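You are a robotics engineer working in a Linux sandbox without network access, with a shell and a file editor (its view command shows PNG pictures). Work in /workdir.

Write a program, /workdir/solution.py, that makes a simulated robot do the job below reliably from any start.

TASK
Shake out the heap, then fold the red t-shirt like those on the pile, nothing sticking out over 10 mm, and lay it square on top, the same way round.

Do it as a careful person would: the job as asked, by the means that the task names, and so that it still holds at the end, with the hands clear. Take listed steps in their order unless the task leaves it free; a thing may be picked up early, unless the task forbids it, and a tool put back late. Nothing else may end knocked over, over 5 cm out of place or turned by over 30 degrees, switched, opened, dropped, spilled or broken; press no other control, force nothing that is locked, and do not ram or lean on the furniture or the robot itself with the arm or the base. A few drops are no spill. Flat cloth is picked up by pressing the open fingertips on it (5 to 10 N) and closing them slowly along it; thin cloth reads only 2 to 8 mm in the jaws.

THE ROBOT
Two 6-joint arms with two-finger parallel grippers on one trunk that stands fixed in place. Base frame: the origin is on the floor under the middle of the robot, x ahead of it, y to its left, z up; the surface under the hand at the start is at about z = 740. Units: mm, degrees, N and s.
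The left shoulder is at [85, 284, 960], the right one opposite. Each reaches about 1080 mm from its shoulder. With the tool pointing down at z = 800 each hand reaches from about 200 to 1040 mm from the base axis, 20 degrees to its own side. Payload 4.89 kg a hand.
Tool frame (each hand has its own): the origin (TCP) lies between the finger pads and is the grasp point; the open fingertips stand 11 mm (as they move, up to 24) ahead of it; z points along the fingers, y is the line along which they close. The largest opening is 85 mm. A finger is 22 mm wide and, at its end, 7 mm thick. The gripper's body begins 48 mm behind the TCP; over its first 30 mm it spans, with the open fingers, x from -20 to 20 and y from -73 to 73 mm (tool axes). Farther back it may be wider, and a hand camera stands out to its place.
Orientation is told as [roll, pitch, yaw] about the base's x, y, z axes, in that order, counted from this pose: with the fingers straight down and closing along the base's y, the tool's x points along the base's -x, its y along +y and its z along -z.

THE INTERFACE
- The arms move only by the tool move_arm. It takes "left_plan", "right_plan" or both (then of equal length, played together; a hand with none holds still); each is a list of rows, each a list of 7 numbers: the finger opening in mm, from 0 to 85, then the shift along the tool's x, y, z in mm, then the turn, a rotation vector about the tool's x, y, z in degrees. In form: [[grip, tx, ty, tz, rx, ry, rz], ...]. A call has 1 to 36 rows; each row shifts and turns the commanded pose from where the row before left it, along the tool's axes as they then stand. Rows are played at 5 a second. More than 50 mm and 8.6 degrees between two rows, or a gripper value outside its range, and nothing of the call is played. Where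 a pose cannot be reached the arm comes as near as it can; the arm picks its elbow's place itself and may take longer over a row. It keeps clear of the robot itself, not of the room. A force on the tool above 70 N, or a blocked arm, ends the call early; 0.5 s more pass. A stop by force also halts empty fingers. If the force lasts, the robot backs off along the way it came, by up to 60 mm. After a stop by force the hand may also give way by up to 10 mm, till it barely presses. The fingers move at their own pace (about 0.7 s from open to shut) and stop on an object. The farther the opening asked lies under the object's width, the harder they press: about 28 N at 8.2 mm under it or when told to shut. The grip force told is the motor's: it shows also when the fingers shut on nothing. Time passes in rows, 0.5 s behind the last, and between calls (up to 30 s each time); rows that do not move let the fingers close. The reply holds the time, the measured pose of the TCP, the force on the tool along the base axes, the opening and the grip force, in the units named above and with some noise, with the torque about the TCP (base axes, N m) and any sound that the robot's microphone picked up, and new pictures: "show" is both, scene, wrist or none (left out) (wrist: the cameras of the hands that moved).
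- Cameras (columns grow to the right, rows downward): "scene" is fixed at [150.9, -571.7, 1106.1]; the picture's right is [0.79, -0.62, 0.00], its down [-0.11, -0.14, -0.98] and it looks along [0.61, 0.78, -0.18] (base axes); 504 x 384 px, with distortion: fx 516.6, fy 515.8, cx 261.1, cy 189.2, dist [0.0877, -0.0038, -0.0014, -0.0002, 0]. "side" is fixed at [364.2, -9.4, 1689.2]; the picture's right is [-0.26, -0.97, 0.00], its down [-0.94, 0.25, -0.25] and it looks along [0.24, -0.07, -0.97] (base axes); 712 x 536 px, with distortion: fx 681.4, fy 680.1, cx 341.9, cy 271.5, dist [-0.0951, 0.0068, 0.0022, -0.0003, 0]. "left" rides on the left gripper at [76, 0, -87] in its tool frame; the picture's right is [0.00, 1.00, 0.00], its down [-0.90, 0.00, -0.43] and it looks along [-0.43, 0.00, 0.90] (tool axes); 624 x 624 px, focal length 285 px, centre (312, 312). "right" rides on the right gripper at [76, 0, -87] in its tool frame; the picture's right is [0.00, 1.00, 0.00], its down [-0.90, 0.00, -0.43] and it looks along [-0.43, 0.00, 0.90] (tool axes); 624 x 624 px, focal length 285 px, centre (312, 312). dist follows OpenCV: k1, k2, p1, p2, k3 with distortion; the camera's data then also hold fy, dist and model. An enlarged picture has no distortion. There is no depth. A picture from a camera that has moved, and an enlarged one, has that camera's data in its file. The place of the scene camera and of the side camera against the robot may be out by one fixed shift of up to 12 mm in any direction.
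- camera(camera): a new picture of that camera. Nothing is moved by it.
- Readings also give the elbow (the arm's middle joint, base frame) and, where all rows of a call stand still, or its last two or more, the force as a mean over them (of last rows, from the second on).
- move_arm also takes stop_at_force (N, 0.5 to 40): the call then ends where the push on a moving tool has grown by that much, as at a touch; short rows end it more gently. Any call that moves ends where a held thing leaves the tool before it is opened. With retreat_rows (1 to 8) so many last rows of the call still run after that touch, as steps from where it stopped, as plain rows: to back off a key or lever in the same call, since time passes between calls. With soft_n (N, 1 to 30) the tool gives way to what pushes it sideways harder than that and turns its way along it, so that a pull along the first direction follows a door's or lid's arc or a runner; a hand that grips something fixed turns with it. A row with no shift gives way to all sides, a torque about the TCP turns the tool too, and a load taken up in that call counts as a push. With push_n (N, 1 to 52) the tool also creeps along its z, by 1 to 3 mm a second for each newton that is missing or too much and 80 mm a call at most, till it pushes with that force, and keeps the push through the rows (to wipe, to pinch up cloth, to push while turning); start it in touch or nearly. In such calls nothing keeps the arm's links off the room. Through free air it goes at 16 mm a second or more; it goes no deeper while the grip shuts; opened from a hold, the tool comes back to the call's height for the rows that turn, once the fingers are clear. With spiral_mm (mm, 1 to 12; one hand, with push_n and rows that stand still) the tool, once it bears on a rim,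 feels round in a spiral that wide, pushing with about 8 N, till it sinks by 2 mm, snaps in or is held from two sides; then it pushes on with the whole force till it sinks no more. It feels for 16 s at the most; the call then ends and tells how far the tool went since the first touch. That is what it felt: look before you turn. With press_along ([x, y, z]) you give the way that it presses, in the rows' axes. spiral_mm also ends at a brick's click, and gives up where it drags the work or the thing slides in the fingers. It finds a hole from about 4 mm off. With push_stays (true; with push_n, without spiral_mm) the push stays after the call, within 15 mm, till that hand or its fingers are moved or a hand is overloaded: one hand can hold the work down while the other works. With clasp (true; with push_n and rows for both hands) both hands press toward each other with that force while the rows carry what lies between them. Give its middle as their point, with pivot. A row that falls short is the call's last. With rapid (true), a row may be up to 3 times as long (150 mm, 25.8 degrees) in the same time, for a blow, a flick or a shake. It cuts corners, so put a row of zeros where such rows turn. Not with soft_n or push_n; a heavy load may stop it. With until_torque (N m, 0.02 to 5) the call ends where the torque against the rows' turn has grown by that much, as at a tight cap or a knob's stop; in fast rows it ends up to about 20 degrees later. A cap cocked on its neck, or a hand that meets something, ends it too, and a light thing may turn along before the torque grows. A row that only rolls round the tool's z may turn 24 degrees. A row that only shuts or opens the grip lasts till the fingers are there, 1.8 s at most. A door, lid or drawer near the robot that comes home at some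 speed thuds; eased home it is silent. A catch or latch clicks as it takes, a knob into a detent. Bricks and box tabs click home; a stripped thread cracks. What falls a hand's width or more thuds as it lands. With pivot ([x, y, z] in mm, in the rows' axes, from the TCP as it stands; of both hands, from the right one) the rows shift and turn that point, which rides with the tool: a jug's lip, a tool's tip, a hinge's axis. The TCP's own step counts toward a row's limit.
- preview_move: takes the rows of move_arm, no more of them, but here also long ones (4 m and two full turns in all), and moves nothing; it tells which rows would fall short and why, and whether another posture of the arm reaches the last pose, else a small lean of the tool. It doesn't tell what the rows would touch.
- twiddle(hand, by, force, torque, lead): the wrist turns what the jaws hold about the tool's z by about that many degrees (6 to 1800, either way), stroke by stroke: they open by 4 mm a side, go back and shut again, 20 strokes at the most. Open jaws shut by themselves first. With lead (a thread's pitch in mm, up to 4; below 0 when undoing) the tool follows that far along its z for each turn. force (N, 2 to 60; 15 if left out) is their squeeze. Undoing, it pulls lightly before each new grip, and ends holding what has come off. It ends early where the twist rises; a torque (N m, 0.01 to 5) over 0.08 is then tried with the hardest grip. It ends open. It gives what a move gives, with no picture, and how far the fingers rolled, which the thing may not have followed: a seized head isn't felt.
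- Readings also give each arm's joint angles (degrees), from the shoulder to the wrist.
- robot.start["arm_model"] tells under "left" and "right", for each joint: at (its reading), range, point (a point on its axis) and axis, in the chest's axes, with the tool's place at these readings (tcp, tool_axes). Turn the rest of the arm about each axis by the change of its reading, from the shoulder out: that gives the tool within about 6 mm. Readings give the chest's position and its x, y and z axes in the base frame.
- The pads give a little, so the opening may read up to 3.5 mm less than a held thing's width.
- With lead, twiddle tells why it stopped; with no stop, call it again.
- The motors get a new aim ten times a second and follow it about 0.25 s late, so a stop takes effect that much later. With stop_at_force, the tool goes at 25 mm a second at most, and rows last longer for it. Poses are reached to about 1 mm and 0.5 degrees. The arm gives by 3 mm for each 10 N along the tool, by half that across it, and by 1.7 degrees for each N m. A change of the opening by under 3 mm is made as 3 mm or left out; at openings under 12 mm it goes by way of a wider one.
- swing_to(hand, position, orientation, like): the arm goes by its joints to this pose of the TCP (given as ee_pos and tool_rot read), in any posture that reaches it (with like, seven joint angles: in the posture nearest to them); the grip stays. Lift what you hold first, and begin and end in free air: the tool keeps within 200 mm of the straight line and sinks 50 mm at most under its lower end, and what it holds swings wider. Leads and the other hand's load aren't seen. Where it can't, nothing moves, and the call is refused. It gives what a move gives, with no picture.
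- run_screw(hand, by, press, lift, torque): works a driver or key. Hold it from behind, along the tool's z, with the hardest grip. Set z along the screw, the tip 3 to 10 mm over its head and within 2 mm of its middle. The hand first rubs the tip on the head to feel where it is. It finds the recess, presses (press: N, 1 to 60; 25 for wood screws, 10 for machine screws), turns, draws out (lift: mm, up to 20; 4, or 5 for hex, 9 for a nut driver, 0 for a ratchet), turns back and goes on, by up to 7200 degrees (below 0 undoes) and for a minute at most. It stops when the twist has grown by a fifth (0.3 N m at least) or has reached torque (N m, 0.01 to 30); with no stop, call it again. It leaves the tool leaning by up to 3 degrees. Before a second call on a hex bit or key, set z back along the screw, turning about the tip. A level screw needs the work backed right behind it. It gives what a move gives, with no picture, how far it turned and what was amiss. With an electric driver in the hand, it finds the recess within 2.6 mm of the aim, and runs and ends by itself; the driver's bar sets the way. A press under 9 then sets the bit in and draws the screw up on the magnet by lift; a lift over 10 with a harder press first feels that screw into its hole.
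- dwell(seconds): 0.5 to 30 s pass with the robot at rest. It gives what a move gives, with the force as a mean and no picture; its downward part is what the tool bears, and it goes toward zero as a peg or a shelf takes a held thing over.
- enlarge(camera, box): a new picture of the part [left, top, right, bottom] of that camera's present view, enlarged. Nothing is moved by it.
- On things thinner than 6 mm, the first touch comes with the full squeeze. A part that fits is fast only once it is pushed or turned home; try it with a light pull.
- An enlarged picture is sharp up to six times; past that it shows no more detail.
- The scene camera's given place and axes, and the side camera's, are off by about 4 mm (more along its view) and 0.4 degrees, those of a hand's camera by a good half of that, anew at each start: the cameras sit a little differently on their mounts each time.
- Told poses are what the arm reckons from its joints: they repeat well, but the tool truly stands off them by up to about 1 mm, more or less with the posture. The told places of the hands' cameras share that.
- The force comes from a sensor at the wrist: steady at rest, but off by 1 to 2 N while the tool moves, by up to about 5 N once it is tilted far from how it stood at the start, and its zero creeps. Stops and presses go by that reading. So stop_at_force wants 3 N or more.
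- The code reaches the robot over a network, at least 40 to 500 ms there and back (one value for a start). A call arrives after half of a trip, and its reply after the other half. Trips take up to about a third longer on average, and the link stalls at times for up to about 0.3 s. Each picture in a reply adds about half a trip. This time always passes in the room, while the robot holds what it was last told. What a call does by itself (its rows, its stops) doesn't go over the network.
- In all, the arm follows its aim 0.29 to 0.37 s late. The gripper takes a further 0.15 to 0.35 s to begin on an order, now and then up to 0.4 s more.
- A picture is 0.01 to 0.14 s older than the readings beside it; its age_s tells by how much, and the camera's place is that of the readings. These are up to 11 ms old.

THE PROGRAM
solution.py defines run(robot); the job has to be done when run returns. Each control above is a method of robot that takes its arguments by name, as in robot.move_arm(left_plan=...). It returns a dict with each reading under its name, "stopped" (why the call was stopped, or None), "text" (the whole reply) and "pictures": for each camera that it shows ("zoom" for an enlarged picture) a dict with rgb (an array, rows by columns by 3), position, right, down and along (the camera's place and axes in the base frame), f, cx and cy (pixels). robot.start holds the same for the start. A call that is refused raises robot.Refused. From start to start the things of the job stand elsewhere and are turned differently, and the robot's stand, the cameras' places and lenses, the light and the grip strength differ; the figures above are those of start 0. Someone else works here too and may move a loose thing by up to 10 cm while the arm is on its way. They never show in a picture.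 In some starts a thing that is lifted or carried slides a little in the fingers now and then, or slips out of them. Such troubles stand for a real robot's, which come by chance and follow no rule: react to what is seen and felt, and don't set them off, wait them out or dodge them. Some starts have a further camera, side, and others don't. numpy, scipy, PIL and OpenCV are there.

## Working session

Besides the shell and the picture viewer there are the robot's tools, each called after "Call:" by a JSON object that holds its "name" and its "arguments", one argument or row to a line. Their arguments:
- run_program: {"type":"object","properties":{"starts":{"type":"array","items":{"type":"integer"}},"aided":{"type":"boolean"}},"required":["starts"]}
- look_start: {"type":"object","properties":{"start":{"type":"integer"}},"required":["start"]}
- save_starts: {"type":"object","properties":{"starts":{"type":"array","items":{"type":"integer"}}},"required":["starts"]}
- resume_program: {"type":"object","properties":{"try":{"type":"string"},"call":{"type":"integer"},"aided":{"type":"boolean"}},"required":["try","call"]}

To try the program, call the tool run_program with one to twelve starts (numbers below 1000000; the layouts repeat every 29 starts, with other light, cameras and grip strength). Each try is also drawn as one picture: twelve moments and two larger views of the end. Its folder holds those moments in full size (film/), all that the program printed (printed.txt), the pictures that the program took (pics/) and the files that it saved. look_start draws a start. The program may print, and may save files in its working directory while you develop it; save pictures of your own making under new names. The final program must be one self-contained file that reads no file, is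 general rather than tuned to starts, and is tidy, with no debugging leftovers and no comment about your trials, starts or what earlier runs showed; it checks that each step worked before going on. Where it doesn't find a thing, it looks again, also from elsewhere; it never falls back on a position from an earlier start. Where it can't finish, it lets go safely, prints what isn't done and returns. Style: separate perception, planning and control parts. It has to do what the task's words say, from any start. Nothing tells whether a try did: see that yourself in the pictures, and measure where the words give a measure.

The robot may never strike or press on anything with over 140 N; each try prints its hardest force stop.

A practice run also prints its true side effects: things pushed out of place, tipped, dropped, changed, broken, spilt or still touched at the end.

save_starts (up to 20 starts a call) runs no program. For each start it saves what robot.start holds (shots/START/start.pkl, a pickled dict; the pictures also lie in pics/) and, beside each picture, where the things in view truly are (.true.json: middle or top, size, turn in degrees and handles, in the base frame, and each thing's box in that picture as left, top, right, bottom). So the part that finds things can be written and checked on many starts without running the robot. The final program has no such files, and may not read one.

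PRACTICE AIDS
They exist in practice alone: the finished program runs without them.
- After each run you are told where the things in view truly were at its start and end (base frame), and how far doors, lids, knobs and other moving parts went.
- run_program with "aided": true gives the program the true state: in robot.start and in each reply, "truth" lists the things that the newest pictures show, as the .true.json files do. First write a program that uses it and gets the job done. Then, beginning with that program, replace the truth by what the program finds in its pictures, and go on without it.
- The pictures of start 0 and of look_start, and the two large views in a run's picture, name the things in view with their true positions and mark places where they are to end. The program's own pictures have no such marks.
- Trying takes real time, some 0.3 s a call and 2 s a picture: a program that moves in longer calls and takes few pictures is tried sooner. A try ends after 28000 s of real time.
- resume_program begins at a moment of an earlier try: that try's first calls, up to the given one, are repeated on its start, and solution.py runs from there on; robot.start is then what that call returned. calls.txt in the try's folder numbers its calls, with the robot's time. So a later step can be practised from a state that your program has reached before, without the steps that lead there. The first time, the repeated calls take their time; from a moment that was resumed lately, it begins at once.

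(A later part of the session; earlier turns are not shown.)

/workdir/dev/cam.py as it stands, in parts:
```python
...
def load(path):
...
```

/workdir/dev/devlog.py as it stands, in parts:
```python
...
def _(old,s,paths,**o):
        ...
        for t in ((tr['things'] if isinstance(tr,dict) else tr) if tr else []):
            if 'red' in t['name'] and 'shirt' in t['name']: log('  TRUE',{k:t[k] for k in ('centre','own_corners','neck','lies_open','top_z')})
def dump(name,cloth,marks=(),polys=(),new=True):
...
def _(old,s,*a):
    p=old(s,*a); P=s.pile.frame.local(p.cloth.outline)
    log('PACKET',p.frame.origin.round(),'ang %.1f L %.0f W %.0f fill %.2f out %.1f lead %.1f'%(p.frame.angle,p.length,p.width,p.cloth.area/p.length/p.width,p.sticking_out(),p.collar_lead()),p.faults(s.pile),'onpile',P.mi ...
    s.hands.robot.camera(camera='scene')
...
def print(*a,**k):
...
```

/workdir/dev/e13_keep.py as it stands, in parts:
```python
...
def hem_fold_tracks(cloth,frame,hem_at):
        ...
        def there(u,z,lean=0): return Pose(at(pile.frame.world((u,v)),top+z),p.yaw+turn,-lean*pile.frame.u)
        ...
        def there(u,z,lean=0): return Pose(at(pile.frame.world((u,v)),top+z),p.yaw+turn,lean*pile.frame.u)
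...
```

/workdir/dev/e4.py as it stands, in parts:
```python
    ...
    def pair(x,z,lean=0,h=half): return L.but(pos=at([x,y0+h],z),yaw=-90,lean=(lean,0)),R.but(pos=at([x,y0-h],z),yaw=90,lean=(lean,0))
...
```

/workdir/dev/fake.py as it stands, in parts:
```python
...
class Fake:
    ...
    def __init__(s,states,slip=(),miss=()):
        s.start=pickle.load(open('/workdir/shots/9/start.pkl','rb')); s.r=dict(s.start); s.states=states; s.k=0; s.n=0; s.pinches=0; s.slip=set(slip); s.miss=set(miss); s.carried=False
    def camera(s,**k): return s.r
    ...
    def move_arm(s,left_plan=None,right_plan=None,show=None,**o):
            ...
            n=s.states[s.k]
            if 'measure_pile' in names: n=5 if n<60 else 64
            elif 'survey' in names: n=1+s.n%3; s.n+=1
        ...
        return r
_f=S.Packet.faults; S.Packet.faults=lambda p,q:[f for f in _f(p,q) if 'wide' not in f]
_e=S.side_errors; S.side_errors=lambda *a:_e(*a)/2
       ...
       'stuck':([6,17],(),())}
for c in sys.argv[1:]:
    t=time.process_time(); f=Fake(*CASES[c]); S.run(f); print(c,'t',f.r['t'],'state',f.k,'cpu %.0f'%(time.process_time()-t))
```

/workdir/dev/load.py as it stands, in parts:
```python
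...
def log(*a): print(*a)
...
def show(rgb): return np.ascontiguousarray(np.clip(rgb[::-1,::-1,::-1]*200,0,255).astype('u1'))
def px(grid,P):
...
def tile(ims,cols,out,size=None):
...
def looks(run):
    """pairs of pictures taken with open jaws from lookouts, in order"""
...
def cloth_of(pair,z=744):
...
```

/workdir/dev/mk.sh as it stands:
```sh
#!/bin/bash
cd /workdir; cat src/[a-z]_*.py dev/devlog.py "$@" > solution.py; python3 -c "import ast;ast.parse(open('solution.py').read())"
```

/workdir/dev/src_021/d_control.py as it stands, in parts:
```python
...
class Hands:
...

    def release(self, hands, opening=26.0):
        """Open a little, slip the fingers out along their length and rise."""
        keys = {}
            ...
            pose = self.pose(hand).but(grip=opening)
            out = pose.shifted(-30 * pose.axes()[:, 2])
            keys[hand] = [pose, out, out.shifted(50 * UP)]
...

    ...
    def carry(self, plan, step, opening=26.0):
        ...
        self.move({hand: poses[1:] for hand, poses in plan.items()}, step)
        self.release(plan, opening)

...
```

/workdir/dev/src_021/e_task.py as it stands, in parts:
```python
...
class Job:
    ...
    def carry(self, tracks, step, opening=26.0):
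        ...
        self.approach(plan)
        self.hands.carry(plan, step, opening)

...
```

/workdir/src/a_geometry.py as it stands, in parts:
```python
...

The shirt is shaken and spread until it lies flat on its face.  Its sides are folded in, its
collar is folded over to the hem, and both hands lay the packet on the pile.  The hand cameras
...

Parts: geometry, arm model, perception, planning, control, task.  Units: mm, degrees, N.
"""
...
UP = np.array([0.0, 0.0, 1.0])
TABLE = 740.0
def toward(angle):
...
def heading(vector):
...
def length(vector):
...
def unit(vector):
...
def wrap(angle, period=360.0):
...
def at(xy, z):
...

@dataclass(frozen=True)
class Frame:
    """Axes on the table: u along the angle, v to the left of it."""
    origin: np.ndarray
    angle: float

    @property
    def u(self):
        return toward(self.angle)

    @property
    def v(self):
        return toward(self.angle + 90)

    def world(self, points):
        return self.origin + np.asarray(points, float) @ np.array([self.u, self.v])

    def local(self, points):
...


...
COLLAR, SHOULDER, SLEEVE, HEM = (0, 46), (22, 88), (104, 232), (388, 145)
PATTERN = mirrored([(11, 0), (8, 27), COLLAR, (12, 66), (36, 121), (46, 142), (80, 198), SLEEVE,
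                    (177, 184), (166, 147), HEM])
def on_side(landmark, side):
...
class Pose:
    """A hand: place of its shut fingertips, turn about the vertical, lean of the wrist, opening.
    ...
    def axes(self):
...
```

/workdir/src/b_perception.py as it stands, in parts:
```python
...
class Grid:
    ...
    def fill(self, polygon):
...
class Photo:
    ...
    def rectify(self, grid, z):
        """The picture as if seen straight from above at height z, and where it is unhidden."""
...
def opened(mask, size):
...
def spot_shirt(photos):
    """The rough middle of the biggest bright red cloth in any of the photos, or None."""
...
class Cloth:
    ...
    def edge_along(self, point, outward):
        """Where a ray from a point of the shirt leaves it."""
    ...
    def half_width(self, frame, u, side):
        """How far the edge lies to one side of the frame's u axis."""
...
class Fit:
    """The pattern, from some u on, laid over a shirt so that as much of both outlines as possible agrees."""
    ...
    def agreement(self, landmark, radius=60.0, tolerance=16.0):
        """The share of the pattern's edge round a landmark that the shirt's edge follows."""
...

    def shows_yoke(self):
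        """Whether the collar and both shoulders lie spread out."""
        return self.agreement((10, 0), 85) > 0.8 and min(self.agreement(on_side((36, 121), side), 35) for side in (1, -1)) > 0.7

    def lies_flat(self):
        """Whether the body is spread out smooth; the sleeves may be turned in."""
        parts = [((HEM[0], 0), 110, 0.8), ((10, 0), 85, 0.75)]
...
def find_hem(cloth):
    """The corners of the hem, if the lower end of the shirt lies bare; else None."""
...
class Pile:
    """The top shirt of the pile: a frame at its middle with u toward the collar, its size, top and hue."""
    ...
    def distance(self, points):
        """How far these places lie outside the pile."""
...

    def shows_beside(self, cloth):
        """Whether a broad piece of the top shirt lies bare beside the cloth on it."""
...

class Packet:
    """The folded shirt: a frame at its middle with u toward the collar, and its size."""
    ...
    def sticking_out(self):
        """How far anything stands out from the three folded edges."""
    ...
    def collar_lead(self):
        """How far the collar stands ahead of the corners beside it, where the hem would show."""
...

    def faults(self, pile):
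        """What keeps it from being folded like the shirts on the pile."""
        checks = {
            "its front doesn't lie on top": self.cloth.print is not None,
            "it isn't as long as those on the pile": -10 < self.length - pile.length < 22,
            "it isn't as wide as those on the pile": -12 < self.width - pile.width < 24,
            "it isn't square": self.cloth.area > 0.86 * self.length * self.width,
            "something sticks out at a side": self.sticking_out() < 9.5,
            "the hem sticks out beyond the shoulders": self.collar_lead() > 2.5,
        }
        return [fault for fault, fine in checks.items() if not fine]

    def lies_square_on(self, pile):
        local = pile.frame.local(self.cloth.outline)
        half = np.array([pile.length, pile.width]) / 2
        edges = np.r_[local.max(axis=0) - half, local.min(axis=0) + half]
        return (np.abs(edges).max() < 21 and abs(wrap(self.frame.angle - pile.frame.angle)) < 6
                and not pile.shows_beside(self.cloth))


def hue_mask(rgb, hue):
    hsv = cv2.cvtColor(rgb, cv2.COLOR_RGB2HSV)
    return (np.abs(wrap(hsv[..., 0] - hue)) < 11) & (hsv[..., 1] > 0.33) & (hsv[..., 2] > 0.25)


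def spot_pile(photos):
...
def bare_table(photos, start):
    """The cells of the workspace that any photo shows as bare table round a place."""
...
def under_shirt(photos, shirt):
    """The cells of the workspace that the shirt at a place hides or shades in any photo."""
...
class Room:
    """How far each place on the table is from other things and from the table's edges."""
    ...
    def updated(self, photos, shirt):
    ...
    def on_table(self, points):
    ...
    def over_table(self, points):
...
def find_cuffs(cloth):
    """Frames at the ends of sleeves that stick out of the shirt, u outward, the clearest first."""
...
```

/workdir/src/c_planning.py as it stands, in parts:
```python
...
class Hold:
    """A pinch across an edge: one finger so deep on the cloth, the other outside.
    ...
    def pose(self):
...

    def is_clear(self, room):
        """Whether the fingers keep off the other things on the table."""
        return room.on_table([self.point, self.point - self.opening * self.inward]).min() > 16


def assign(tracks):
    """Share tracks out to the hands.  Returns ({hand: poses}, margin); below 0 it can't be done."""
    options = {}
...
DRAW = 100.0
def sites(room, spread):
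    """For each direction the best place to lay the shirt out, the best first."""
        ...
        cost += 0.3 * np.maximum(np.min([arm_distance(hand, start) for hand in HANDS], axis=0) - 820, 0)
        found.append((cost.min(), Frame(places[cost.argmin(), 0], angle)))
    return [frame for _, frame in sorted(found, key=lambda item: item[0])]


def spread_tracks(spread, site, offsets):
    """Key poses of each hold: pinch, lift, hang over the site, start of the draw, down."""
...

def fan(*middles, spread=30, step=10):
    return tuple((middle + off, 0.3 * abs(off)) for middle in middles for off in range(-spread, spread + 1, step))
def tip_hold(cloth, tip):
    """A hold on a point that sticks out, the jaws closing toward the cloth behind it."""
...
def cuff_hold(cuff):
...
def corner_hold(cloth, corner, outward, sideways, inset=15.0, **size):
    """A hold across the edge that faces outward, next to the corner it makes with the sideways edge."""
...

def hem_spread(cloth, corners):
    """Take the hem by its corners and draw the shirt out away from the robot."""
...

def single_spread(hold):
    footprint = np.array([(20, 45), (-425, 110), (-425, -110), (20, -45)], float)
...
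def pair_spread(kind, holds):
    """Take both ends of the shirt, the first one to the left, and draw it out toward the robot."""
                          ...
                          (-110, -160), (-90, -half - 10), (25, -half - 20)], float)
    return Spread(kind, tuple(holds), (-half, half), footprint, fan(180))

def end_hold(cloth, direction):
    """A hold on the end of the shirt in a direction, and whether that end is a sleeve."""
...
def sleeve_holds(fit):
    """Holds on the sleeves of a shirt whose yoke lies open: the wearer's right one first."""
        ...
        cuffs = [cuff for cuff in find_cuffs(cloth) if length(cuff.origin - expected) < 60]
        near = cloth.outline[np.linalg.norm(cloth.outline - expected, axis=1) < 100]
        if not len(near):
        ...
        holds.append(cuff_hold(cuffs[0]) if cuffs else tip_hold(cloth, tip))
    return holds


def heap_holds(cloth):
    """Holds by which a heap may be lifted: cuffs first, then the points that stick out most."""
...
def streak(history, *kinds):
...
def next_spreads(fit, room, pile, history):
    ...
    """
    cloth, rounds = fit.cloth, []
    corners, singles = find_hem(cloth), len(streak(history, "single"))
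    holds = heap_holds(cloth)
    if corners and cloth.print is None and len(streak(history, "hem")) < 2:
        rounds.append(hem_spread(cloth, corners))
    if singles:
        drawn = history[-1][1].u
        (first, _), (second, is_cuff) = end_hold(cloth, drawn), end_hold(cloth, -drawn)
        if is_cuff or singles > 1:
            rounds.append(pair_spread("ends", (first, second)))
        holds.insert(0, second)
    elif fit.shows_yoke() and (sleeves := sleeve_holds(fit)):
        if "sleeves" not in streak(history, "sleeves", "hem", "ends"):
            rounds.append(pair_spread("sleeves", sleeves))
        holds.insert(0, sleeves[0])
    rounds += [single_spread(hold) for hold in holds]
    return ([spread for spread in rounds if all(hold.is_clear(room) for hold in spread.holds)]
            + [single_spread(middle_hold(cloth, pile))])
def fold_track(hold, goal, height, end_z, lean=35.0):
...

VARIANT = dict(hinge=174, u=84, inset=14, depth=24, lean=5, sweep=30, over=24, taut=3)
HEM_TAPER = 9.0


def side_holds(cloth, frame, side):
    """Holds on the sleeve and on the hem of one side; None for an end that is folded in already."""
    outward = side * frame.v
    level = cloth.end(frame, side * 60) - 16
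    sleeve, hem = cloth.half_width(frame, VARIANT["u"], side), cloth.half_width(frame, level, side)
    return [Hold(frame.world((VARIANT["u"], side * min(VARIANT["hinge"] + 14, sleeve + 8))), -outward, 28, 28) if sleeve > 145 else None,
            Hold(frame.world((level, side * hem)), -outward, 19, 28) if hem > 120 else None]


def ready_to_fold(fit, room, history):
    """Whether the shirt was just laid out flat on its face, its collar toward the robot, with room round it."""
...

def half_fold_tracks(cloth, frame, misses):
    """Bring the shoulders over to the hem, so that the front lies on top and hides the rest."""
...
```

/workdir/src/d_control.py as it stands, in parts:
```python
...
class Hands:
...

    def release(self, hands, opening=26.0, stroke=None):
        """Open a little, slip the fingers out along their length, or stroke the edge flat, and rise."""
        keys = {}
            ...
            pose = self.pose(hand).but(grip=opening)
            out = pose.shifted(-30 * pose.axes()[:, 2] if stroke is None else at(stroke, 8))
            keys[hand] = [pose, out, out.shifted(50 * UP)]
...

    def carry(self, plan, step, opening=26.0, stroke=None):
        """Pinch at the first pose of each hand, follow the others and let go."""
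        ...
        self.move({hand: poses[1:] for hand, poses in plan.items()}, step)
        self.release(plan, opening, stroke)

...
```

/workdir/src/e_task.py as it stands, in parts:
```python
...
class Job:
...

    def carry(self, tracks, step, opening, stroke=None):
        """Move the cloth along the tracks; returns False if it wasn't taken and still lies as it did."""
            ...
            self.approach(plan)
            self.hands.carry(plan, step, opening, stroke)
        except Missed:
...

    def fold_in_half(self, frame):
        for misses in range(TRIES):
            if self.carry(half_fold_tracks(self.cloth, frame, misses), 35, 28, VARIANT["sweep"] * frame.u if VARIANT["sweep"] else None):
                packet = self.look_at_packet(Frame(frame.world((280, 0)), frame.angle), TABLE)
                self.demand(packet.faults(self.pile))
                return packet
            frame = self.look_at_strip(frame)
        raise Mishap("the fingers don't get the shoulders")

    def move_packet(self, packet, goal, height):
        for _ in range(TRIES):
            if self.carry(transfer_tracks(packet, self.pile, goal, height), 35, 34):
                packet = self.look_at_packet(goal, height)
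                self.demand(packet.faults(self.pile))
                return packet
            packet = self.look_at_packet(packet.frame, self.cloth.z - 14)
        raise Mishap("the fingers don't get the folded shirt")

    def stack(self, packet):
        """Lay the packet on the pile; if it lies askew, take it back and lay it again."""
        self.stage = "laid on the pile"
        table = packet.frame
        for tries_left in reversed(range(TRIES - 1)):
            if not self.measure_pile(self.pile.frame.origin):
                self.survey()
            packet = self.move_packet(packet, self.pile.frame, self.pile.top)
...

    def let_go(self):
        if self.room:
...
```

Call:
{"name": "resume_program", "arguments": {
  "try": "024_start36",
  "call": 19
}}

```text
start 36: the program ran to its end; ended at 72 s after 11 calls; force stops 0; side effects: mended tee is still touched; picture: runs/025_start36/film.png
truly, at the start (base frame, mm): patched red t-shirt middle [717.0, -62.0, 763.0], its own corners (two of the hem, then the upper outer ends) [[627.0, -73.0, 742.0], [691.0, -138.0, 755.0], [764.0, -155.0, 751.0], [692.0, 43.0, 741.0]], the middle of its top edge [821.0, -106.0, 755.0], 24% lying open; folded yellow t-shirt middle [769.0, -291.0, 770.0], turned -59.0 degrees; folded blue t-shirt middle [770.0, -284.0, 750.0], turned -62.0 degrees; short divider middle [545.0, 283.0, 757.0], turned -180.0 degrees; long divider middle [545.0, 318.0, 757.0], turned -180.0 degrees; short divider middle [545.0, 353.0, 757.0], turned -180.0 degrees; divider holder middle [545.0, 353.0, 746.0], turned -90.0 degrees; long divider middle [545.0, 388.0, 757.0], turned -180.0 degrees; number two slice middle [725.0, -601.0, 749.0], turned -180.0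 degrees; number four slice middle [605.0, -600.0, 749.0], turned -180.0 degrees; short divider middle [545.0, 423.0, 757.0], turned -180.0 degrees; hem plate middle [828.0, -610.0, 744.0], turned 90.0 degrees; green button tube middle [398.0, 387.0, 762.0], turned -90.0 degrees; number eight slice middle [725.0, -683.0, 749.0], turned -180.0 degrees; number three slice middle [605.0, -686.0, 749.0], turned -180.0 degrees
truly, at the end (base frame, mm): patched red t-shirt middle [489.0, -13.0, 947.0], its own corners (two of the hem, then the upper outer ends) [[465.0, 144.0, 784.0], [458.0, -140.0, 780.0], [527.0, -212.0, 1039.0], [466.0, 172.0, 1041.0]], the middle of its top edge [473.0, -41.0, 943.0], 24% lying open; short divider middle [545.0, 283.0, 757.0], turned -180.0 degrees; long divider middle [545.0, 318.0, 757.0], turned -180.0 degrees; short divider middle [545.0, 353.0, 757.0], turned -180.0 degrees; divider holder middle [545.0, 353.0, 746.0], turned -90.0 degrees; long divider middle [545.0, 388.0, 757.0], turned -180.0 degrees; green button tube middle [398.0, 387.0, 762.0], turned -90.0 degrees; pink chalk shaker middle [332.0, 350.0, 760.0], turned -90.0 degrees; short divider middle [545.0, 423.0, 757.0], turned -180.0 degrees; folded yellow t-shirt middle [769.0, -291.0, 770.0], turned -59.0 degrees; folded blue t-shirt middle [770.0, -284.0, 750.0], turned -62.0 degrees; blue darning wool middle [332.0, 425.0, 761.0], turned -90.0 degrees
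```

```bash
cd /workdir; ls runs/025_start36/pics | grep scene.png; python3 dev/mont.py dev/a.png 4 480 runs/025_start36/pics/*scene.png
```

```text
029_scene.png
031_scene.png
033_scene.png
035_scene.png
037_scene.png
039_scene.png
```

View /workdir/dev/a.png

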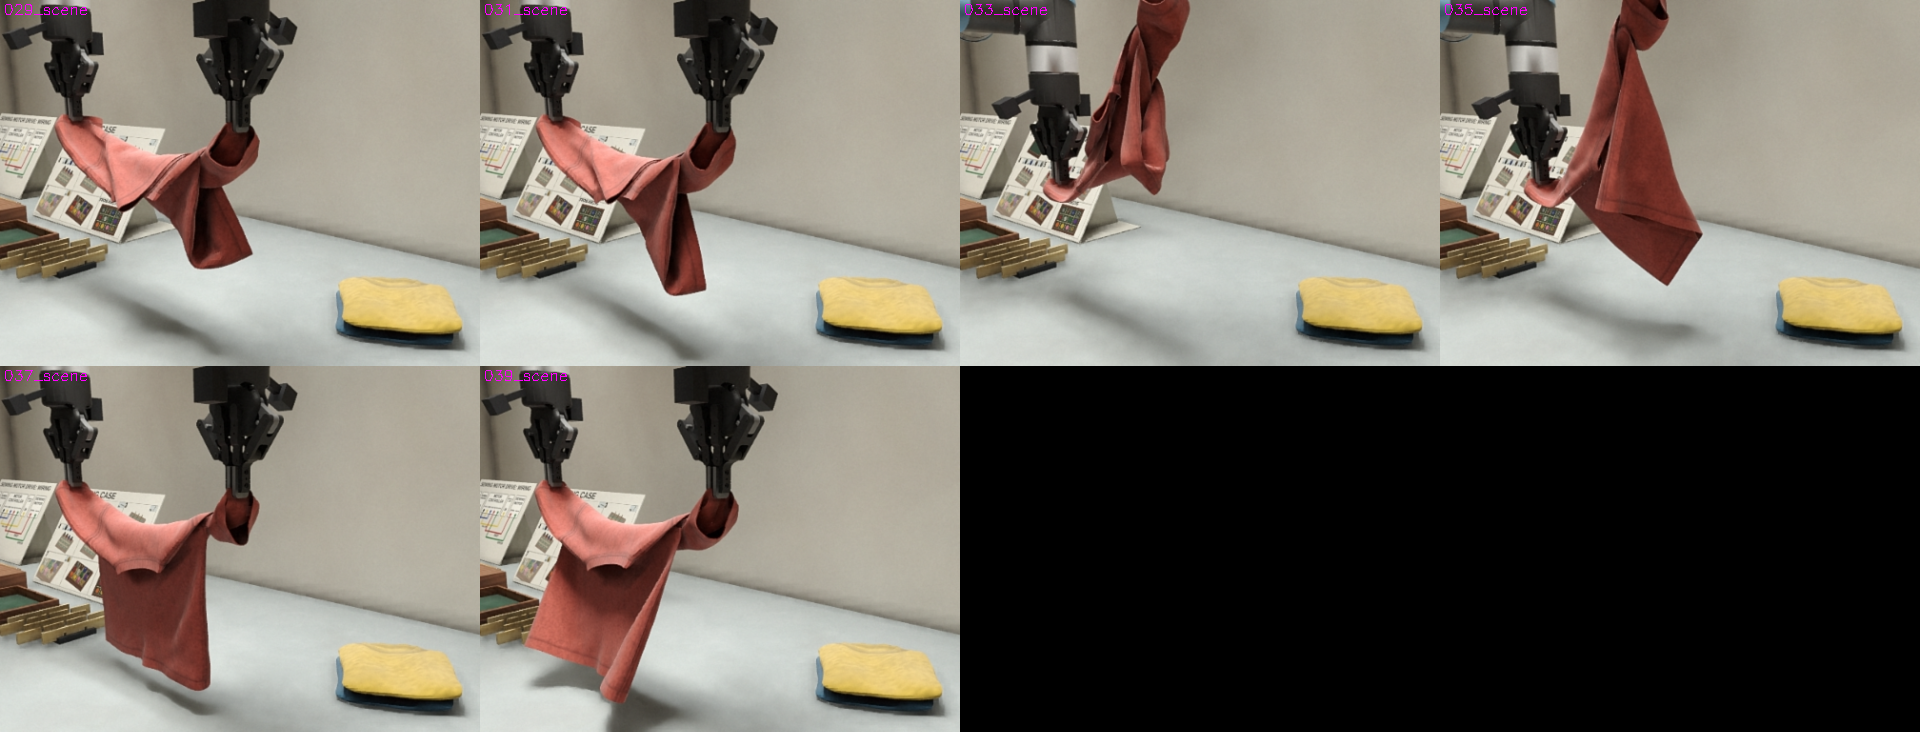

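```bash
cd /workdir; cat > dev/t20.py <<'E'
exec(open('dev/load.py').read())
import re
def pairs(run):
    """picture pairs of the logged looks"""
    calls=[]; n=0; out={}
    for l in open(f'runs/{run}/log.txt'):
        if l.startswith('  move'): t=float(re.search(r' t ([\d.]+)',l).group(1))
        if l.startswith('LOOK'): out[int(l.split()[1])]=t
    return out
cases=[('022_start35',6),('024_start43',8),('024_start54',6),('023_start45',3),('023_start45',8),('023_start45',12),('023_start45',10),('023_start44',5),('023_start48',5),('022_start35',5),('024_start43',7),('023_start45',6)]
ims=[]
for run,k in cases:
    L=looks(run); pair=L[k]
    c=cloth_of(pair); f=S.Fit(c); cuffs=S.find_cuffs(c)
    ag=lambda p,r:round(f.agreement(p,r),2)
    print(run,k,pair[0][-12:],'collar',ag((10,0),85),ag((10,0),60),'sh',[ag(S.on_side((36,121),s),35) for s in (1,-1)],'cuff',[ag(S.on_side((140,208),s),50) for s in (1,-1)],f.shows_yoke(),'cuffs',len(cuffs),'print',c.print is not None,'area',c.area)
    rgb=c.photos[0].rectify(c.grid,c.z)[0]; im=show(rgb)
    cv2.polylines(im,[px(c.grid,f.frame.world(S.PATTERN))],True,(255,0,0),2)
    for cu in cuffs: cv2.circle(im,tuple(int(v) for v in px(c.grid,cu.origin)),8,(0,200,255),-1)
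    for h in (S.sleeve_holds(f) or []): cv2.circle(im,tuple(int(v) for v in px(c.grid,h.point)),6,(0,160,0),-1)
    ims.append(im[60:700,60:700])
tile(ims,6,'dev/a.png',320)
E
python3 dev/t20.py
```

```text
022_start35 6 062_left.png collar 1.0 1.0 sh [1.0, 1.0] cuff [0.72, 0.5] True cuffs 1 print True area 80753.0
024_start43 8 093_left.png collar 1.0 1.0 sh [1.0, 1.0] cuff [1.0, 1.0] True cuffs 2 print False area 92260.0
024_start54 6 073_left.png collar 1.0 1.0 sh [1.0, 1.0] cuff [1.0, 1.0] True cuffs 2 print False area 79487.0
023_start45 3 032_left.png collar 0.81 0.81 sh [1.0, 0.0] cuff [1.0, 0.46] False cuffs 1 print True area 85685.0
023_start45 8 081_left.png collar 0.0 0.0 sh [0.0, 0.0] cuff [0.76, 0.0] False cuffs 2 print False area 46092.0
023_start45 12 125_left.png collar 0.64 0.69 sh [1.0, 1.0] cuff [0.88, 0.5] False cuffs 1 print False area 57358.0
023_start45 10 103_left.png collar 0.31 0.23 sh [0.0, 0.5] cuff [0.0, 0.0] False cuffs 0 print False area 43536.0
023_start44 5 060_left.png collar 1.0 1.0 sh [1.0, 1.0] cuff [0.4, 0.0] True cuffs 1 print True area 115503.0
023_start48 5 057_left.png collar 1.0 1.0 sh [1.0, 1.0] cuff [0.0, 0.46] True cuffs 0 print True area 113262.0
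022_start35 5 061_left.png collar 1.0 1.0 sh [1.0, 1.0] cuff [0.72, 0.58] True cuffs 1 print True area 80940.0
024_start43 7 081_left.png collar 0.39 0.35 sh [1.0, 0.0] cuff [1.0, 0.0] False cuffs 1 print False area 57884.0
023_start45 6 068_left.png collar 0.14 0.0 sh [0.0, 1.0] cuff [0.0, 1.0] False cuffs 1 print False area 48880.0
```

View /workdir/dev/a.png

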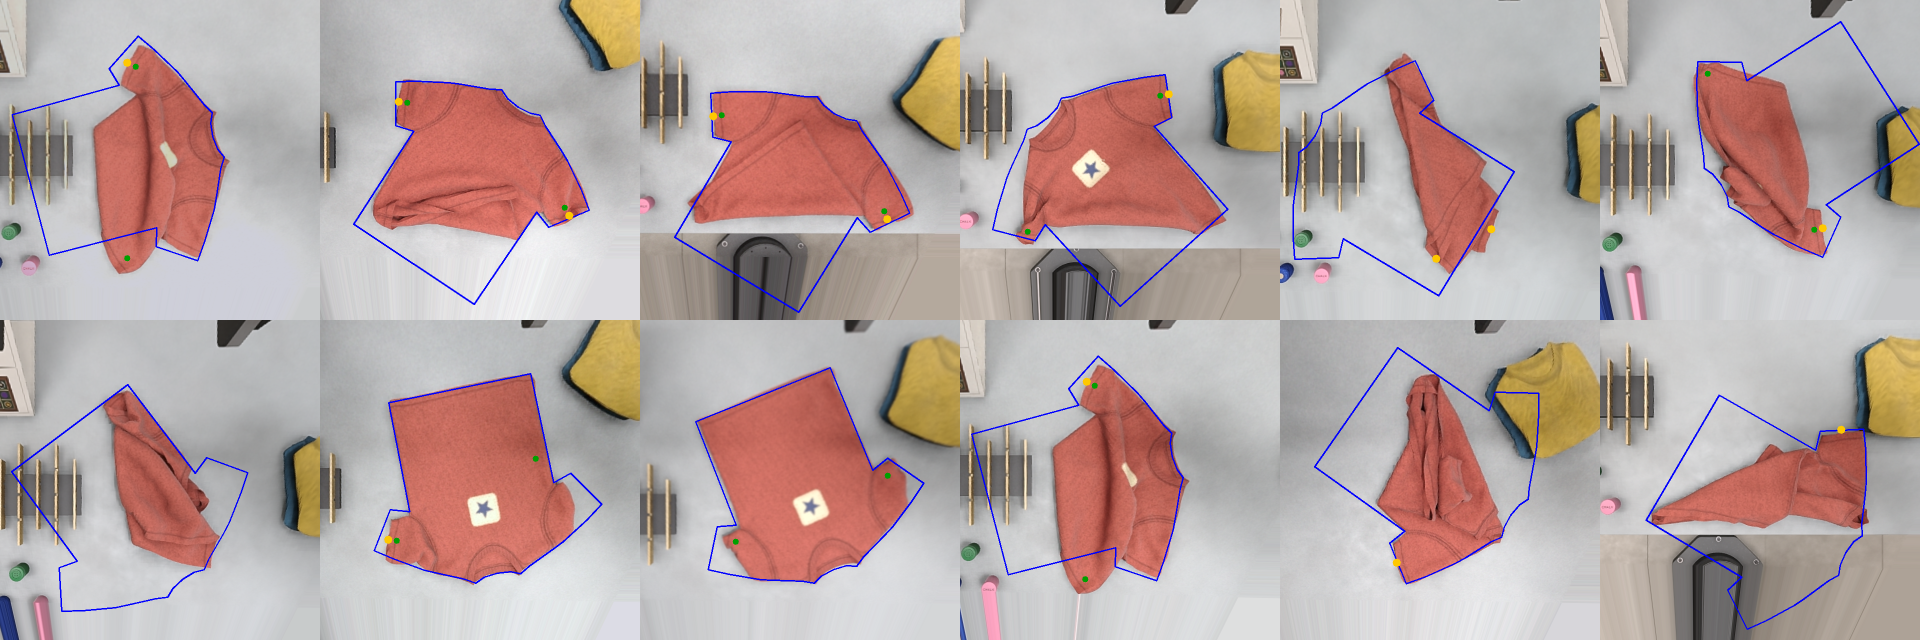

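```bash
cd /workdir; cp -r src dev/src_025; python3 - <<'E'
import re
def sub(path, old, new, count=1):
    s=open(path).read(); assert old in s, (path, old[:60]); open(path,'w').write(s.replace(old,new,count))
def between(path, a, b, new):
    s=open(path).read(); i=s.index(a); j=s.index(b,i) if b else len(s); open(path,'w').write(s[:i]+new+s[j:])
A,B,C,D,T=['src/'+n for n in ('a_geometry.py','b_perception.py','c_planning.py','d_control.py','e_task.py')]
between(A,'The shirt is shaken and spread','Parts: geometry','''The shirt is shaken and spread until it lies flat on its face.  Its sides are folded in and its
hem is folded up.  Both hands then lift the packet by its crease and draw it onto the pile, which
turns it face up.  The hand cameras check every step; a step that went wrong is done again or the
shirt is shaken out anew.

''')
# perception
between(B,'    def shows_yoke(self):','    def lies_flat','''    def shows_yoke(self):
        """Whether the collar and at least one shoulder lie spread out."""
        shoulders = [self.agreement(on_side((36, 121), side), 35) for side in (1, -1)]
        return self.agreement((10, 0), 85) > 0.78 and sum(shoulders) > 0.95

''')
between(B,'    def shows_beside(self, cloth):','class Packet','''    def shows_beside(self, packet):
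        """Whether a broad piece of the top shirt lies bare beside the packet on it."""
        grid = packet.cloth.grid
        away = (np.abs(packet.frame.local(grid.xy)) - (packet.length / 2, packet.width / 2)).max(axis=-1) > 22
        views = [photo.rectify(grid, self.top) for photo in packet.cloth.photos]
        bare = np.all([hue_mask(rgb, self.hue) & seen for rgb, seen in views], axis=0)
        return opened(bare & away & (self.distance(grid.xy) < 110), 5).sum() > 250


''')
between(B,'    def faults(self, pile):','def hue_mask','''    def faults(self, pile):
        """What keeps it from being folded like the shirts on the pile."""
        checks = {
            "it isn't as long as those on the pile": -12 < self.length - pile.length < 26,
            "it isn't as wide as those on the pile": -14 < self.width - pile.width < 24,
            "it isn't square": self.cloth.area > 0.85 * self.length * self.width,
            "something sticks out at a side": self.sticking_out() < 10,
            "the hem sticks out beyond the shoulders": self.collar_lead() > 0,
        }
        return [fault for fault, fine in checks.items() if not fine]

    def misplacings(self, pile):
        """What keeps it from lying on the pile as the others do."""
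        local = pile.frame.local(self.cloth.outline)
        half = np.array([pile.length, pile.width]) / 2
        edges = np.r_[local.max(axis=0) - half, local.min(axis=0) + half]
        checks = {
            "its front doesn't lie on top": self.cloth.print is not None,
            "it lies askew": abs(wrap(self.frame.angle - pile.frame.angle)) < 7,
            "it lies off the pile's edges": np.abs(edges).max() < 25 and not pile.shows_beside(self),
        }
        return [fault for fault, fine in checks.items() if not fine]


''')
# planning
between(C,'    def is_clear(self, room):','def assign','''    def is_clear(self, room):
        """Whether the fingers stand on the table and keep off the other things on it."""
        fingers = np.array([self.point, self.point - self.opening * self.inward])
        return room.on_table(fingers).min() > 2 and room.over_table(fingers).min() > 16


''')
between(C,'@dataclass(frozen=True)\nclass Spread','    @property\n    def drop','''@dataclass(frozen=True)
class Spread:
    """One round of lifting, shaking and laying the shirt out by drawing it over the table.

    The footprint is how it will lie: u is the way it is drawn, the holds end at u = 0, v = offsets.
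    While it is shaken the second hold is higher than the first by the tilt, in degrees, so that
    cloth hanging over the line between them slides off.
    """
    kind: str
    holds: tuple
    offsets: tuple
    footprint: np.ndarray
    angles: tuple
    tilt: float = 0.0
    least_room: float = -np.inf

''')
sub(C,'''        found.append((cost.min(), Frame(places[cost.argmin(), 0], angle)))
''','''        if clearance[cost.argmin()] > spread.least_room:
            found.append((cost.min(), Frame(places[cost.argmin(), 0], angle)))
''')
between(C,'def spread_tracks','def fan(','''def spread_tracks(spread, site):
    """Key poses of each hold: pinch, lift, shake, hang over the site, start of the draw, down."""
    points = np.array([hold.point for hold in spread.holds])
    ends = site.world([(0, offset) for offset in spread.offsets])
    if len(points) == 2:
        turn = wrap(heading(ends[0] - ends[1]) - heading(points[0] - points[1]))
    else:
        turn = wrap(site.angle - heading(spread.holds[0].inward), 180)
    high = TABLE + spread.drop + 55
    middle = site.world((-spread.drop / 2, 0))
    draw = spread.drop + DRAW
    while draw > spread.drop and min(site.world((-draw, offset))[0] for offset in spread.offsets) < 290:
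        draw -= 5
    narrowing, rise = toward(spread.tilt)
    tracks = []
    for hold, end, lift in zip(spread.holds, ends, (-0.7, 1.3)):
        pinch = hold.pose()
        hanging = end - site.origin
        halfway = Frame(np.zeros(2), -turn / 2).world(hanging)
        yaw = pinch.yaw + turn
        if spread.kind in ("ends", "sleeves"):
            yaw += np.clip(wrap(heading(-hanging) - heading(hold.inward) - turn), -60, 60)
        tracks.append([pinch, Pose(pinch.tip + 70 * UP, pinch.yaw),
                       Pose(at((points.mean(axis=0) + middle) / 2 + halfway, high - 40), (pinch.yaw + yaw) / 2),
                       Pose(at(middle + narrowing * hanging, high + lift * rise * length(hanging)), yaw),
                       Pose(at(middle + hanging, high), yaw),
                       Pose(at(end - draw * site.u, TABLE + spread.drop + 12), yaw),
                       Pose(at(end - (spread.drop - 65) * site.u, TABLE + spread.drop - 65), yaw),
                       Pose(at(end - 45 * site.u, TABLE + 48), yaw, 12 * site.u),
                       Pose(at(end, TABLE + 16), yaw, 25 * site.u)])
    return tracks


def plan_spread(room, spread):
    """Returns ({hand: key poses}, site), or None if the arms can't do this round anywhere."""
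    for site in sites(room, spread)[:6]:
        plan, margin = assign(spread_tracks(spread, site))
        if margin > 8:
            return plan, site
    return None


''')
between(C,'def hem_spread','def single_spread','''def hem_spreads(cloth, corners):
    """Take the hem by its corners and draw the shirt out on its face, away from the robot.

    Where the arms would cross for that, it is first drawn out sideways.
    """
    across = unit(corners[0] - corners[1])
    outward = np.array([across[1], -across[0]])
    holds = tuple(corner_hold(cloth, corner, outward, side * across) for corner, side in zip(corners, (1, -1)))
    slack = np.clip(2 * HEM[1] - 6 - length(corners[0] - corners[1]), 0, 30)
    half = (length(holds[0].point - holds[1].point) + slack) / 2
    offsets = (half, -half) if cloth.print is None else (-half, half)
    away = Spread("hem", holds, offsets, PATTERN - [HEM[0] - holds[0].depth, 0], fan(0))
    sideways = replace(away, kind="turn", angles=fan(90, -90, step=15), least_room=5.0)
    return [away, sideways, replace(sideways, offsets=offsets[::-1])]


''')
sub(C,'''    return Spread(kind, tuple(holds), (-half, half), footprint, fan(180))''','''    return Spread(kind, tuple(holds), (-half, half), footprint, fan(180), tilt=50.0)''')
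between(C,'        near = cloth.outline[np.linalg.norm(cloth.outline - expected, axis=1) < 100]','    return holds\n\n\ndef heap_holds','''        tip = cloth.outline[np.linalg.norm(cloth.outline - fit.frame.world(on_side(SLEEVE, side)), axis=1).argmin()]
        holds.append(cuff_hold(cuffs[0]) if cuffs else tip_hold(cloth, tip))
''')
between(C,'    cloth, rounds = fit.cloth, []\n    corners, singles','    rounds += [single_spread(hold) for hold in holds]','''    cloth, rounds = fit.cloth, []
    corners, singles = find_hem(cloth), len(streak(history, "single"))
    holds = heap_holds(cloth)
    if corners and len(streak(history, "hem")) < 2 and len(streak(history, "hem", "turn")) < 4:
        rounds += hem_spreads(cloth, corners)
    if fit.shows_yoke():
        sleeves = sleeve_holds(fit)
        if "sleeves" not in streak(history, "sleeves", "hem", "turn", "ends"):
            rounds.append(pair_spread("sleeves", sleeves))
        holds.insert(0, sleeves[0])
    if singles:
        drawn = history[-1][1].u
        (first, _), (second, is_cuff) = end_hold(cloth, drawn), end_hold(cloth, -drawn)
        if is_cuff or singles > 1:
            rounds.append(pair_spread("ends", (first, second)))
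        holds.insert(0, second)
''')
between(C,'VARIANT = dict(','def ready_to_fold','''HEM_TAPER = 9.0


def side_holds(cloth, frame, side):
    """Holds on the sleeve and on the hem of one side; None for an end that is folded in already."""
    outward = side * frame.v
    upper, lower = 84, cloth.end(frame, side * 60) - 16
    sleeve, hem = cloth.half_width(frame, upper, side), cloth.half_width(frame, lower, side)
    return [Hold(frame.world((upper, side * min(188, sleeve + 8))), -outward, 28, 28) if sleeve > 145 else None,
            Hold(frame.world((lower, side * hem)), -outward, 19, 28) if hem > 120 else None]


''')
between(C,'def half_fold_tracks',None,'''def hem_fold_tracks(cloth, frame):
    """Bring the hem over to just short of the shoulders, so that the front will hide it."""
    hem = np.mean([cloth.end(frame, v) for v in (-50, 0, 50)])
    middle = (cloth.half_width(frame, 60, 1) - cloth.half_width(frame, 60, -1)) / 2
    holds = [corner_hold(cloth, frame.world((hem, side * cloth.half_width(frame, hem - 25, side))),
                         frame.u, side * frame.v, 16) for side in (1, -1)]
    held = frame.local([hold.point for hold in holds])
    shift = middle - held[:, 1].mean()
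    return [fold_track(hold, frame.world((hem - u - 5, v + shift)) + hold.drag, 115, TABLE + 26)
            for hold, (u, v) in zip(holds, held)]


def crease_tracks(packet, pile, beyond):
    """Lift the packet by its crease, let it touch down beyond the pile's collar and draw it over the pile."""
    frame, half = Frame(packet.frame.origin, packet.frame.angle + 180), packet.length / 2
    turn = wrap(pile.frame.angle - frame.angle)
    drop = packet.length - 16
    end = 21 - half - np.clip(35 - beyond, 0, 14)
    tracks = []
    for side in (1, -1):
        v = side * (packet.width / 2 - 22)
        pinch = Hold(packet.cloth.edge_along(frame.world((0, v)), frame.u), -frame.u, 24, 38, 8, TABLE + 6).pose()
        lifting = [(half - 25, TABLE + 75), (0, TABLE + drop - 25), (30 - half, pile.top + drop + 15)]
        laying = [(half + beyond, drop + 15, 0), (half + beyond - 25, drop - 5, 0), (half - 50, drop - 50, 0),
                  (end + 49, 62, 15), (end, 22, 30)]
        tracks.append([pinch] + [Pose(at(frame.world((u, v)), z), pinch.yaw) for u, z in lifting]
                      + [Pose(at(pile.frame.world((u, v)), pile.top + z), pinch.yaw + turn, -lean * pile.frame.u)
                         for u, z, lean in laying])
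    return tracks


def transfer_tracks(packet, pile):
    """The way onto the pile that touches down as far out as is useful and the arms reach."""
    for beyond in range(45, -6, -5):
        tracks = crease_tracks(packet, pile, beyond)
        if assign(tracks)[1] > 0:
            break
    return tracks
''')
# control
sub(D,'''    def release(self, hands, opening=26.0, stroke=None):
        """Open a little, slip the fingers out along their length, or stroke the edge flat, and rise."""''','''    def release(self, hands, opening=26.0):
        """Open a little, slip the fingers out along their length and rise."""''')
sub(D,'''pose.axes()[:, 2] if stroke is None else at(stroke, 8))''','''pose.axes()[:, 2])''')
sub(D,'def carry(self, plan, step, opening=26.0, stroke=None):','def carry(self, plan, step, opening):')
sub(D,'self.release(plan, opening, stroke)','self.release(plan, opening)')
# task
sub(T,'def carry(self, tracks, step, opening, stroke=None):','def carry(self, tracks, step, opening):')
sub(T,'self.hands.carry(plan, step, opening, stroke)','self.hands.carry(plan, step, opening)')
between(T,'    def fold_in_half','    def let_go','''    def fold_in_half(self, frame):
        """Fold the hem up; returns the packet, which lies on its face."""
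        for _ in range(TRIES):
            if self.carry(hem_fold_tracks(self.cloth, frame), 35, 28):
                packet = self.look_at_packet(Frame(frame.world((100, 0)), frame.angle + 180), TABLE)
                self.demand(packet.faults(self.pile))
                return packet
            frame = self.look_at_strip(frame)
        raise Mishap("the fingers don't get the hem")

    def stack(self, packet):
        """Lay the packet on the pile, face up; returns what is wrong with it there."""
        self.stage = "laid on the pile"
        for _ in range(TRIES):
            if not self.measure_pile(self.pile.frame.origin):
                self.survey()
            if self.carry(transfer_tracks(packet, self.pile), 35, 34):
                packet = self.look_at_packet(self.pile.frame, self.pile.top)
                faults = packet.faults(self.pile) + packet.misplacings(self.pile)
                self.demand(faults)
                return faults
            packet = self.look_at_packet(packet.frame, TABLE)
        raise Mishap("the fingers don't get the folded shirt")

''')
sub('dev/devlog.py',"p.lies_square_on(s.pile))","p.misplacings(s.pile))")
sub('dev/devlog.py',"('centre','own_corners','neck','lies_open','top_z')","('centre','corners','own_corners','neck','lies_open','top_z')")
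E
cat dev/t19.py; ls runs/024_start46/pics/*left.png | sed 's/.*\///' | tr '\n' ' '; grep -n "LOOK\|PILE" runs/024_start46/log.txt | cut -c1-60
```

```text
import sys,time,copy; sys.path.insert(0,'dev')
from load import *
exec(open('dev/layouts.py').read(),S.__dict__); S._wrap=lambda *a:(lambda f:f); exec(open('dev/e13.py').read(),S.__dict__)
np.set_printoptions(precision=0,suppress=True)
P=S.Packet(cloth_of(looks('018_start9')[-2],754),0); c=P.cloth
for s,(x,y,a) in S.PILES.items():
    pile=S.Pile(S.Frame(np.array([x,y],float),a),189,172,781,50)
    Q=copy.copy(P); Q.cloth=copy.copy(c); d=np.array([470,y+300])-P.frame.origin
    Q.cloth.grid=copy.copy(c.grid); Q.cloth.grid.low=c.grid.low+d; Q.frame=S.Frame(P.frame.origin+d,P.frame.angle)
    out=[]
    for tr in (S.crease_tracks(Q,pile),S.open_end_tracks(Q,pile)):
        plan,m=S.assign(tr); out+=['margin %.0f'%m,[int(S.length(p.lean)) for p in plan['left']], int(min(S.Posture('left',p).reach for p in plan['left']))]
    print(s,(x,y,a),*out)
000_left.png 001_left.png 002_left.png 003_left.png 005_left.png 006_left.png 008_left.png 019_left.png 021_left.png 032_left.png 034_left.png 045_left.png 047_left.png 055_left.png 056_left.png 064_left.png 065_left.png 073_left.png 075_left.png 086_left.png 5:PILE True [ 763. -112.] 10.9 191 175 778
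7:LOOK 1 area 27988.0 print None
18:LOOK 2 area 44506.0 print None
29:LOOK 3 area 92318.0 print None
40:LOOK 4 area 112581.0 print None
49:LOOK 5 area 87825.0 print None
59:LOOK 6 area 61282.0 print None
69:LOOK 7 area 31972.0 print None
80:LOOK 8 area 33477.0 print [ 738.83893805 -116.70044248]
```

```bash
cd /workdir; python3 - <<'E'
s=open('dev/fake.py').read()
s=s.replace("018_start9","024_start46").replace("shots/9/","shots/17/").replace("n=5 if n<60 else 64","n=5")
i=s.index("_f=S.Packet.faults"); j=s.index("for c in sys.argv")
s=s[:i]+'''G=[6,19,32,45,55,64,73,86]
CASES={'plain':(G,(),()),
       'miss':(G,(),(1,5,7,9,11)),
       'slip':([6,19,19,32,45,55,64]+G,(1,7),()),
       'askew':(G[:-1]+[73]+G[1:],(),()),
       'stuck':([6,19],(),())}
'''+s[j:]
open('dev/fake.py','w').write(s)
E
bash dev/mk.sh; time python3 dev/fake.py plain miss slip askew; grep -v "^  move" /tmp/fake/log.txt | head -24 | cut -c1-200
cat > dev/t21.py <<'E'
exec(open('dev/load.py').read())
import re,os,time
def logged(run):
    """picture pairs of the logged looks, by matching the logged area"""
    L=looks(run); areas=[float(l.split()[3]) for l in open(f'runs/{run}/log.txt') if l.startswith('LOOK')]; out=[]
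    for pair in L:
        try: c=cloth_of(pair)
        except Exception: continue
        if len(out)<len(areas) and abs(c.area-areas[len(out)])<0.02*c.area: out.append(c)
    return out
def room_of(run):
    ph=[photo(f'runs/{run}/pics/00{k}_{h}.png') for k in (1,2,3) for h in S.HANDS]; sh=S.spot_shirt(ph)
    return S.Room(S.bare_table(ph,sh)|S.under_shirt(ph,sh))
if __name__=='__main__':
  for run in sys.argv[1:]:
    room=room_of(run); kinds=[(l.split()[1],float(re.search(r'angle=(-?[\d.]+)',l).group(1))) for l in open(f'runs/{run}/log.txt') if l.startswith('SPREAD') and 'None' not in l]
    pile=S.Pile(S.Frame(np.array([700.,-300]),0),190,173,780,50); print('==',run)
    for k,c in enumerate(logged(run)[:len(kinds)+1]):
        room=room.updated(c.photos,c.middle)
        t=time.time(); hist=[(a,S.Frame(np.zeros(2),b)) for a,b in kinds[:k]]; out=[]
        for sp in S.next_spreads(S.Fit(c),room,pile,hist):
            p=S.plan_spread(room,sp); out.append(sp.kind+('(x)' if p is None else ' %s %d'%(p[1].origin,p[1].angle)))
            if p: break
        print(k+1,'was',kinds[k][0] if k<len(kinds) else '-', 'now',*out,'%.1fs'%(time.time()-t))
E
python3 dev/t21.py 023_start44 023_start45 023_start48 024_start36 024_start54 024_start43
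```

```text
The shirt lies folded on the pile.
plain t 174.99999999999994 state 7 cpu 18
The shirt lies folded on the pile.
miss t 245.99999999999991 state 7 cpu 20
Starting over: the held thing left the tool.
The shirt lies folded on the pile.
slip t 325.2 state 14 cpu 23
Starting over: something sticks out at a side and it lies off the pile's edges.
The shirt lies folded on the pile.
askew t 336.3999999999999 state 14 cpu 28
PILE True [ 763. -112.] 10.9 191 175 778
LOOK 1 area 27988.0 print None
SPREAD single (['left'], Frame(origin=array([800., 112.]), angle=0))
LOOK 2 area 44506.0 print None
SPREAD ends (['left', 'right'], Frame(origin=array([416., 176.]), angle=180))
LOOK 3 area 92318.0 print None
SPREAD hem (['left', 'right'], Frame(origin=array([736., 192.]), angle=10))
LOOK 4 area 112581.0 print None
LOOK 5 area 87825.0 print None
WIDTH [84, 86, 89, 89, 87, 87, 89, 88, 88, 87, 87] end [380, 388, 389]
WIDTH [105, 142, 171, 179, 183, 142, 138, 135, 135, 134, 133] end [380, 388, 389]
LOOK 6 area 61282.0 print None
WIDTH [84, 85, 86, 88, 84, 84, 85, 84, 82, 82, 82] end [389, 389, 390]
WIDTH [75, 75, 78, 78, 77, 77, 76, 75, 73, 72, 72] end [389, 389, 390]
LOOK 7 area 31972.0 print None
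PACKET [487. 138.] ang 193.0 L 207 W 172 fill 0.90 out 1.8 lead 9.7 [] onpile [-325.  211.] [-119.  383.] turn -177.9 ["its front doesn't lie on top", 'it lies askew', "it lies off the pile's edges"]
PILE True [ 763. -112.] 10.9 191 175 778
LOOK 8 area 33477.0 print [ 738.83893805 -116.70044248]
PACKET [ 758. -115.] ang 10.6 L 214 W 170 fill 0.92 out 2.6 lead 8.8 [] onpile [-112.  -87.] [102.  83.] turn -0.3 []
PRINT The shirt lies folded on the pile.
PILE True [ 763. -112.] 10.9 191 175 778
LOOK 9 area 27988.0 print None
SPREAD single (['left'], Frame(origin=array([800., 112.]), angle=0))
LOOK 10 area 27988.0 print None
== 023_start44
1 was single now single [800.  96.] 0 1.3s
2 was single now sleeves [368. -16.] 180 1.2s
3 was ends now sleeves [368. -16.] 180 1.3s
4 was hem now hem [736.  32.] 10 1.1s
5 was single now hem(x) turn [ 480. -208.] -120 2.2s
6 was single now sleeves(x) single [800.  96.] 0 2.4s
7 was ends now sleeves [368. -16.] 180 1.3s
8 was single now hem(x) turn [ 496. -224.] -105 2.0s
9 was ends now sleeves [368. -16.] 180 1.3s
10 was single now hem(x) turn [ 496. -224.] -105 2.0s
11 was - now sleeves [368. -16.] 180 1.3s
== 023_start45
1 was single now single [880. 160.] 30 1.3s
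2 was ends now sleeves(x) ends [464.  16.] 180 2.1s
3 was single now sleeves [448.  16.] 180 1.2s
4 was single now single [880. 160.] 30 1.5s
5 was ends now ends [448.  16.] 180 1.1s
6 was single now single [880. 160.] 30 1.4s
7 was ends now ends [448.  16.] 180 1.1s
8 was single now single [880. 160.] 30 1.6s
9 was single now single [880. 160.] 30 1.5s
10 was single now single [880. 160.] 30 1.7s
11 was ends now ends [448.  16.] 180 1.2s
12 was - now sleeves(x) single [880. 160.] 30 2.4s
== 023_start48
1 was single now single [800.  96.] 0 1.3s
2 was single now sleeves [400.  64.] 190 1.0s
3 was ends now sleeves [400.  64.] 190 1.2s
4 was hem now hem [720. 144.] 20 1.0s
5 was single now hem(x) turn [ 448. -128.] -120 2.2s
6 was ends now sleeves [400.  64.] 190 0.9s
7 was hem now hem [720. 144.] 20 0.8s
8 was - now hem [720. 144.] 20 0.9s
== 024_start36
1 was single now single [800.  96.] 0 1.0s
2 was ends now ends [368. -16.] 180 0.8s
3 was single now single [800.  96.] 0 1.1s
4 was single now single [800.  96.] 0 1.4s
5 was ends now sleeves [368. -16.] 180 1.0s
6 was single now hem(x) turn [ 480. -192.] -120 1.4s
7 was single now single [800.  96.] 0 1.1s
8 was - now sleeves [368. -16.] 180 1.1s
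== 024_start54
1 was single now single [848. 128.] 0 1.0s
2 was ends now ends [416.  64.] 180 0.8s
3 was single now single [848. 128.] 0 0.9s
4 was single now sleeves [416.  64.] 180 0.8s
5 was ends now ends [416.  64.] 180 0.8s
6 was single now sleeves(x) single [848. 128.] 0 1.8s
7 was - now single [848. 128.] 0 1.3s
== 024_start43
1 was single now single [ 800. -112.] 0 1.2s
2 was ends now sleeves [368. -32.] 180 1.2s
3 was single now single [ 800. -112.] 0 1.4s
4 was ends now ends [368. -32.] 180 1.1s
5 was single now sleeves [368. -48.] 180 1.2s
6 was single now sleeves [368. -48.] 180 1.3s
7 was ends now ends [368. -48.] 180 1.1s
8 was - now sleeves [368. -48.] 180 1.2s
real	1m26.873s
user	1m26.:00s
sys	0m4.194s
```

```bash
cd /workdir; cat > dev/t22.py <<'E'
import sys; sys.argv=sys.argv[:1]
exec(open('dev/t21.py').read())
ims=[]
for d in sorted(glob.glob('runs/02[234]_start*')):
    run=d.split('/')[1]; n=sum(1 for l in open(d+'/log.txt') if l.startswith('SPREAD') and 'None' not in l)
    for k,c in enumerate(logged(run)[:n]):
        f=S.Fit(c)
        if not f.shows_yoke() or S.find_hem(c): continue
        ag=lambda p,r,t=16:round(f.agreement(p,r,t),2)
        inside=(c.grid.fill(f.frame.world(S.PATTERN))&c.mask).sum()/c.area
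        txt='%s %d c%.2f/%.2f s%s in%.2f a%d'%(run[2:].replace('_start','_'),k+1,ag((10,0),85),ag((10,0),85,9),[ag(S.on_side((36,121),s),35) for s in (1,-1)],inside,c.area/1000)
        im=show(c.photos[0].rectify(c.grid,c.z)[0])
        cv2.polylines(im,[px(c.grid,f.frame.world(S.PATTERN))],True,(255,0,0),2)
        for j,h in enumerate(S.sleeve_holds(f)): cv2.circle(im,tuple(int(v) for v in px(c.grid,h.point)),8,(0,160,0) if j else (0,255,255),-1)
        im=cv2.resize(im[90:670,90:670],(270,270),interpolation=cv2.INTER_AREA); cv2.putText(im,txt,(2,12),0,0.38,(0,0,0),1); ims.append(im); print(txt)
tile(ims,7,'dev/a.png')
E
time python3 dev/t22.py >/dev/null
```

```text
real	2m59.717s
user	2m56.617s
sys	0m8.987s
```

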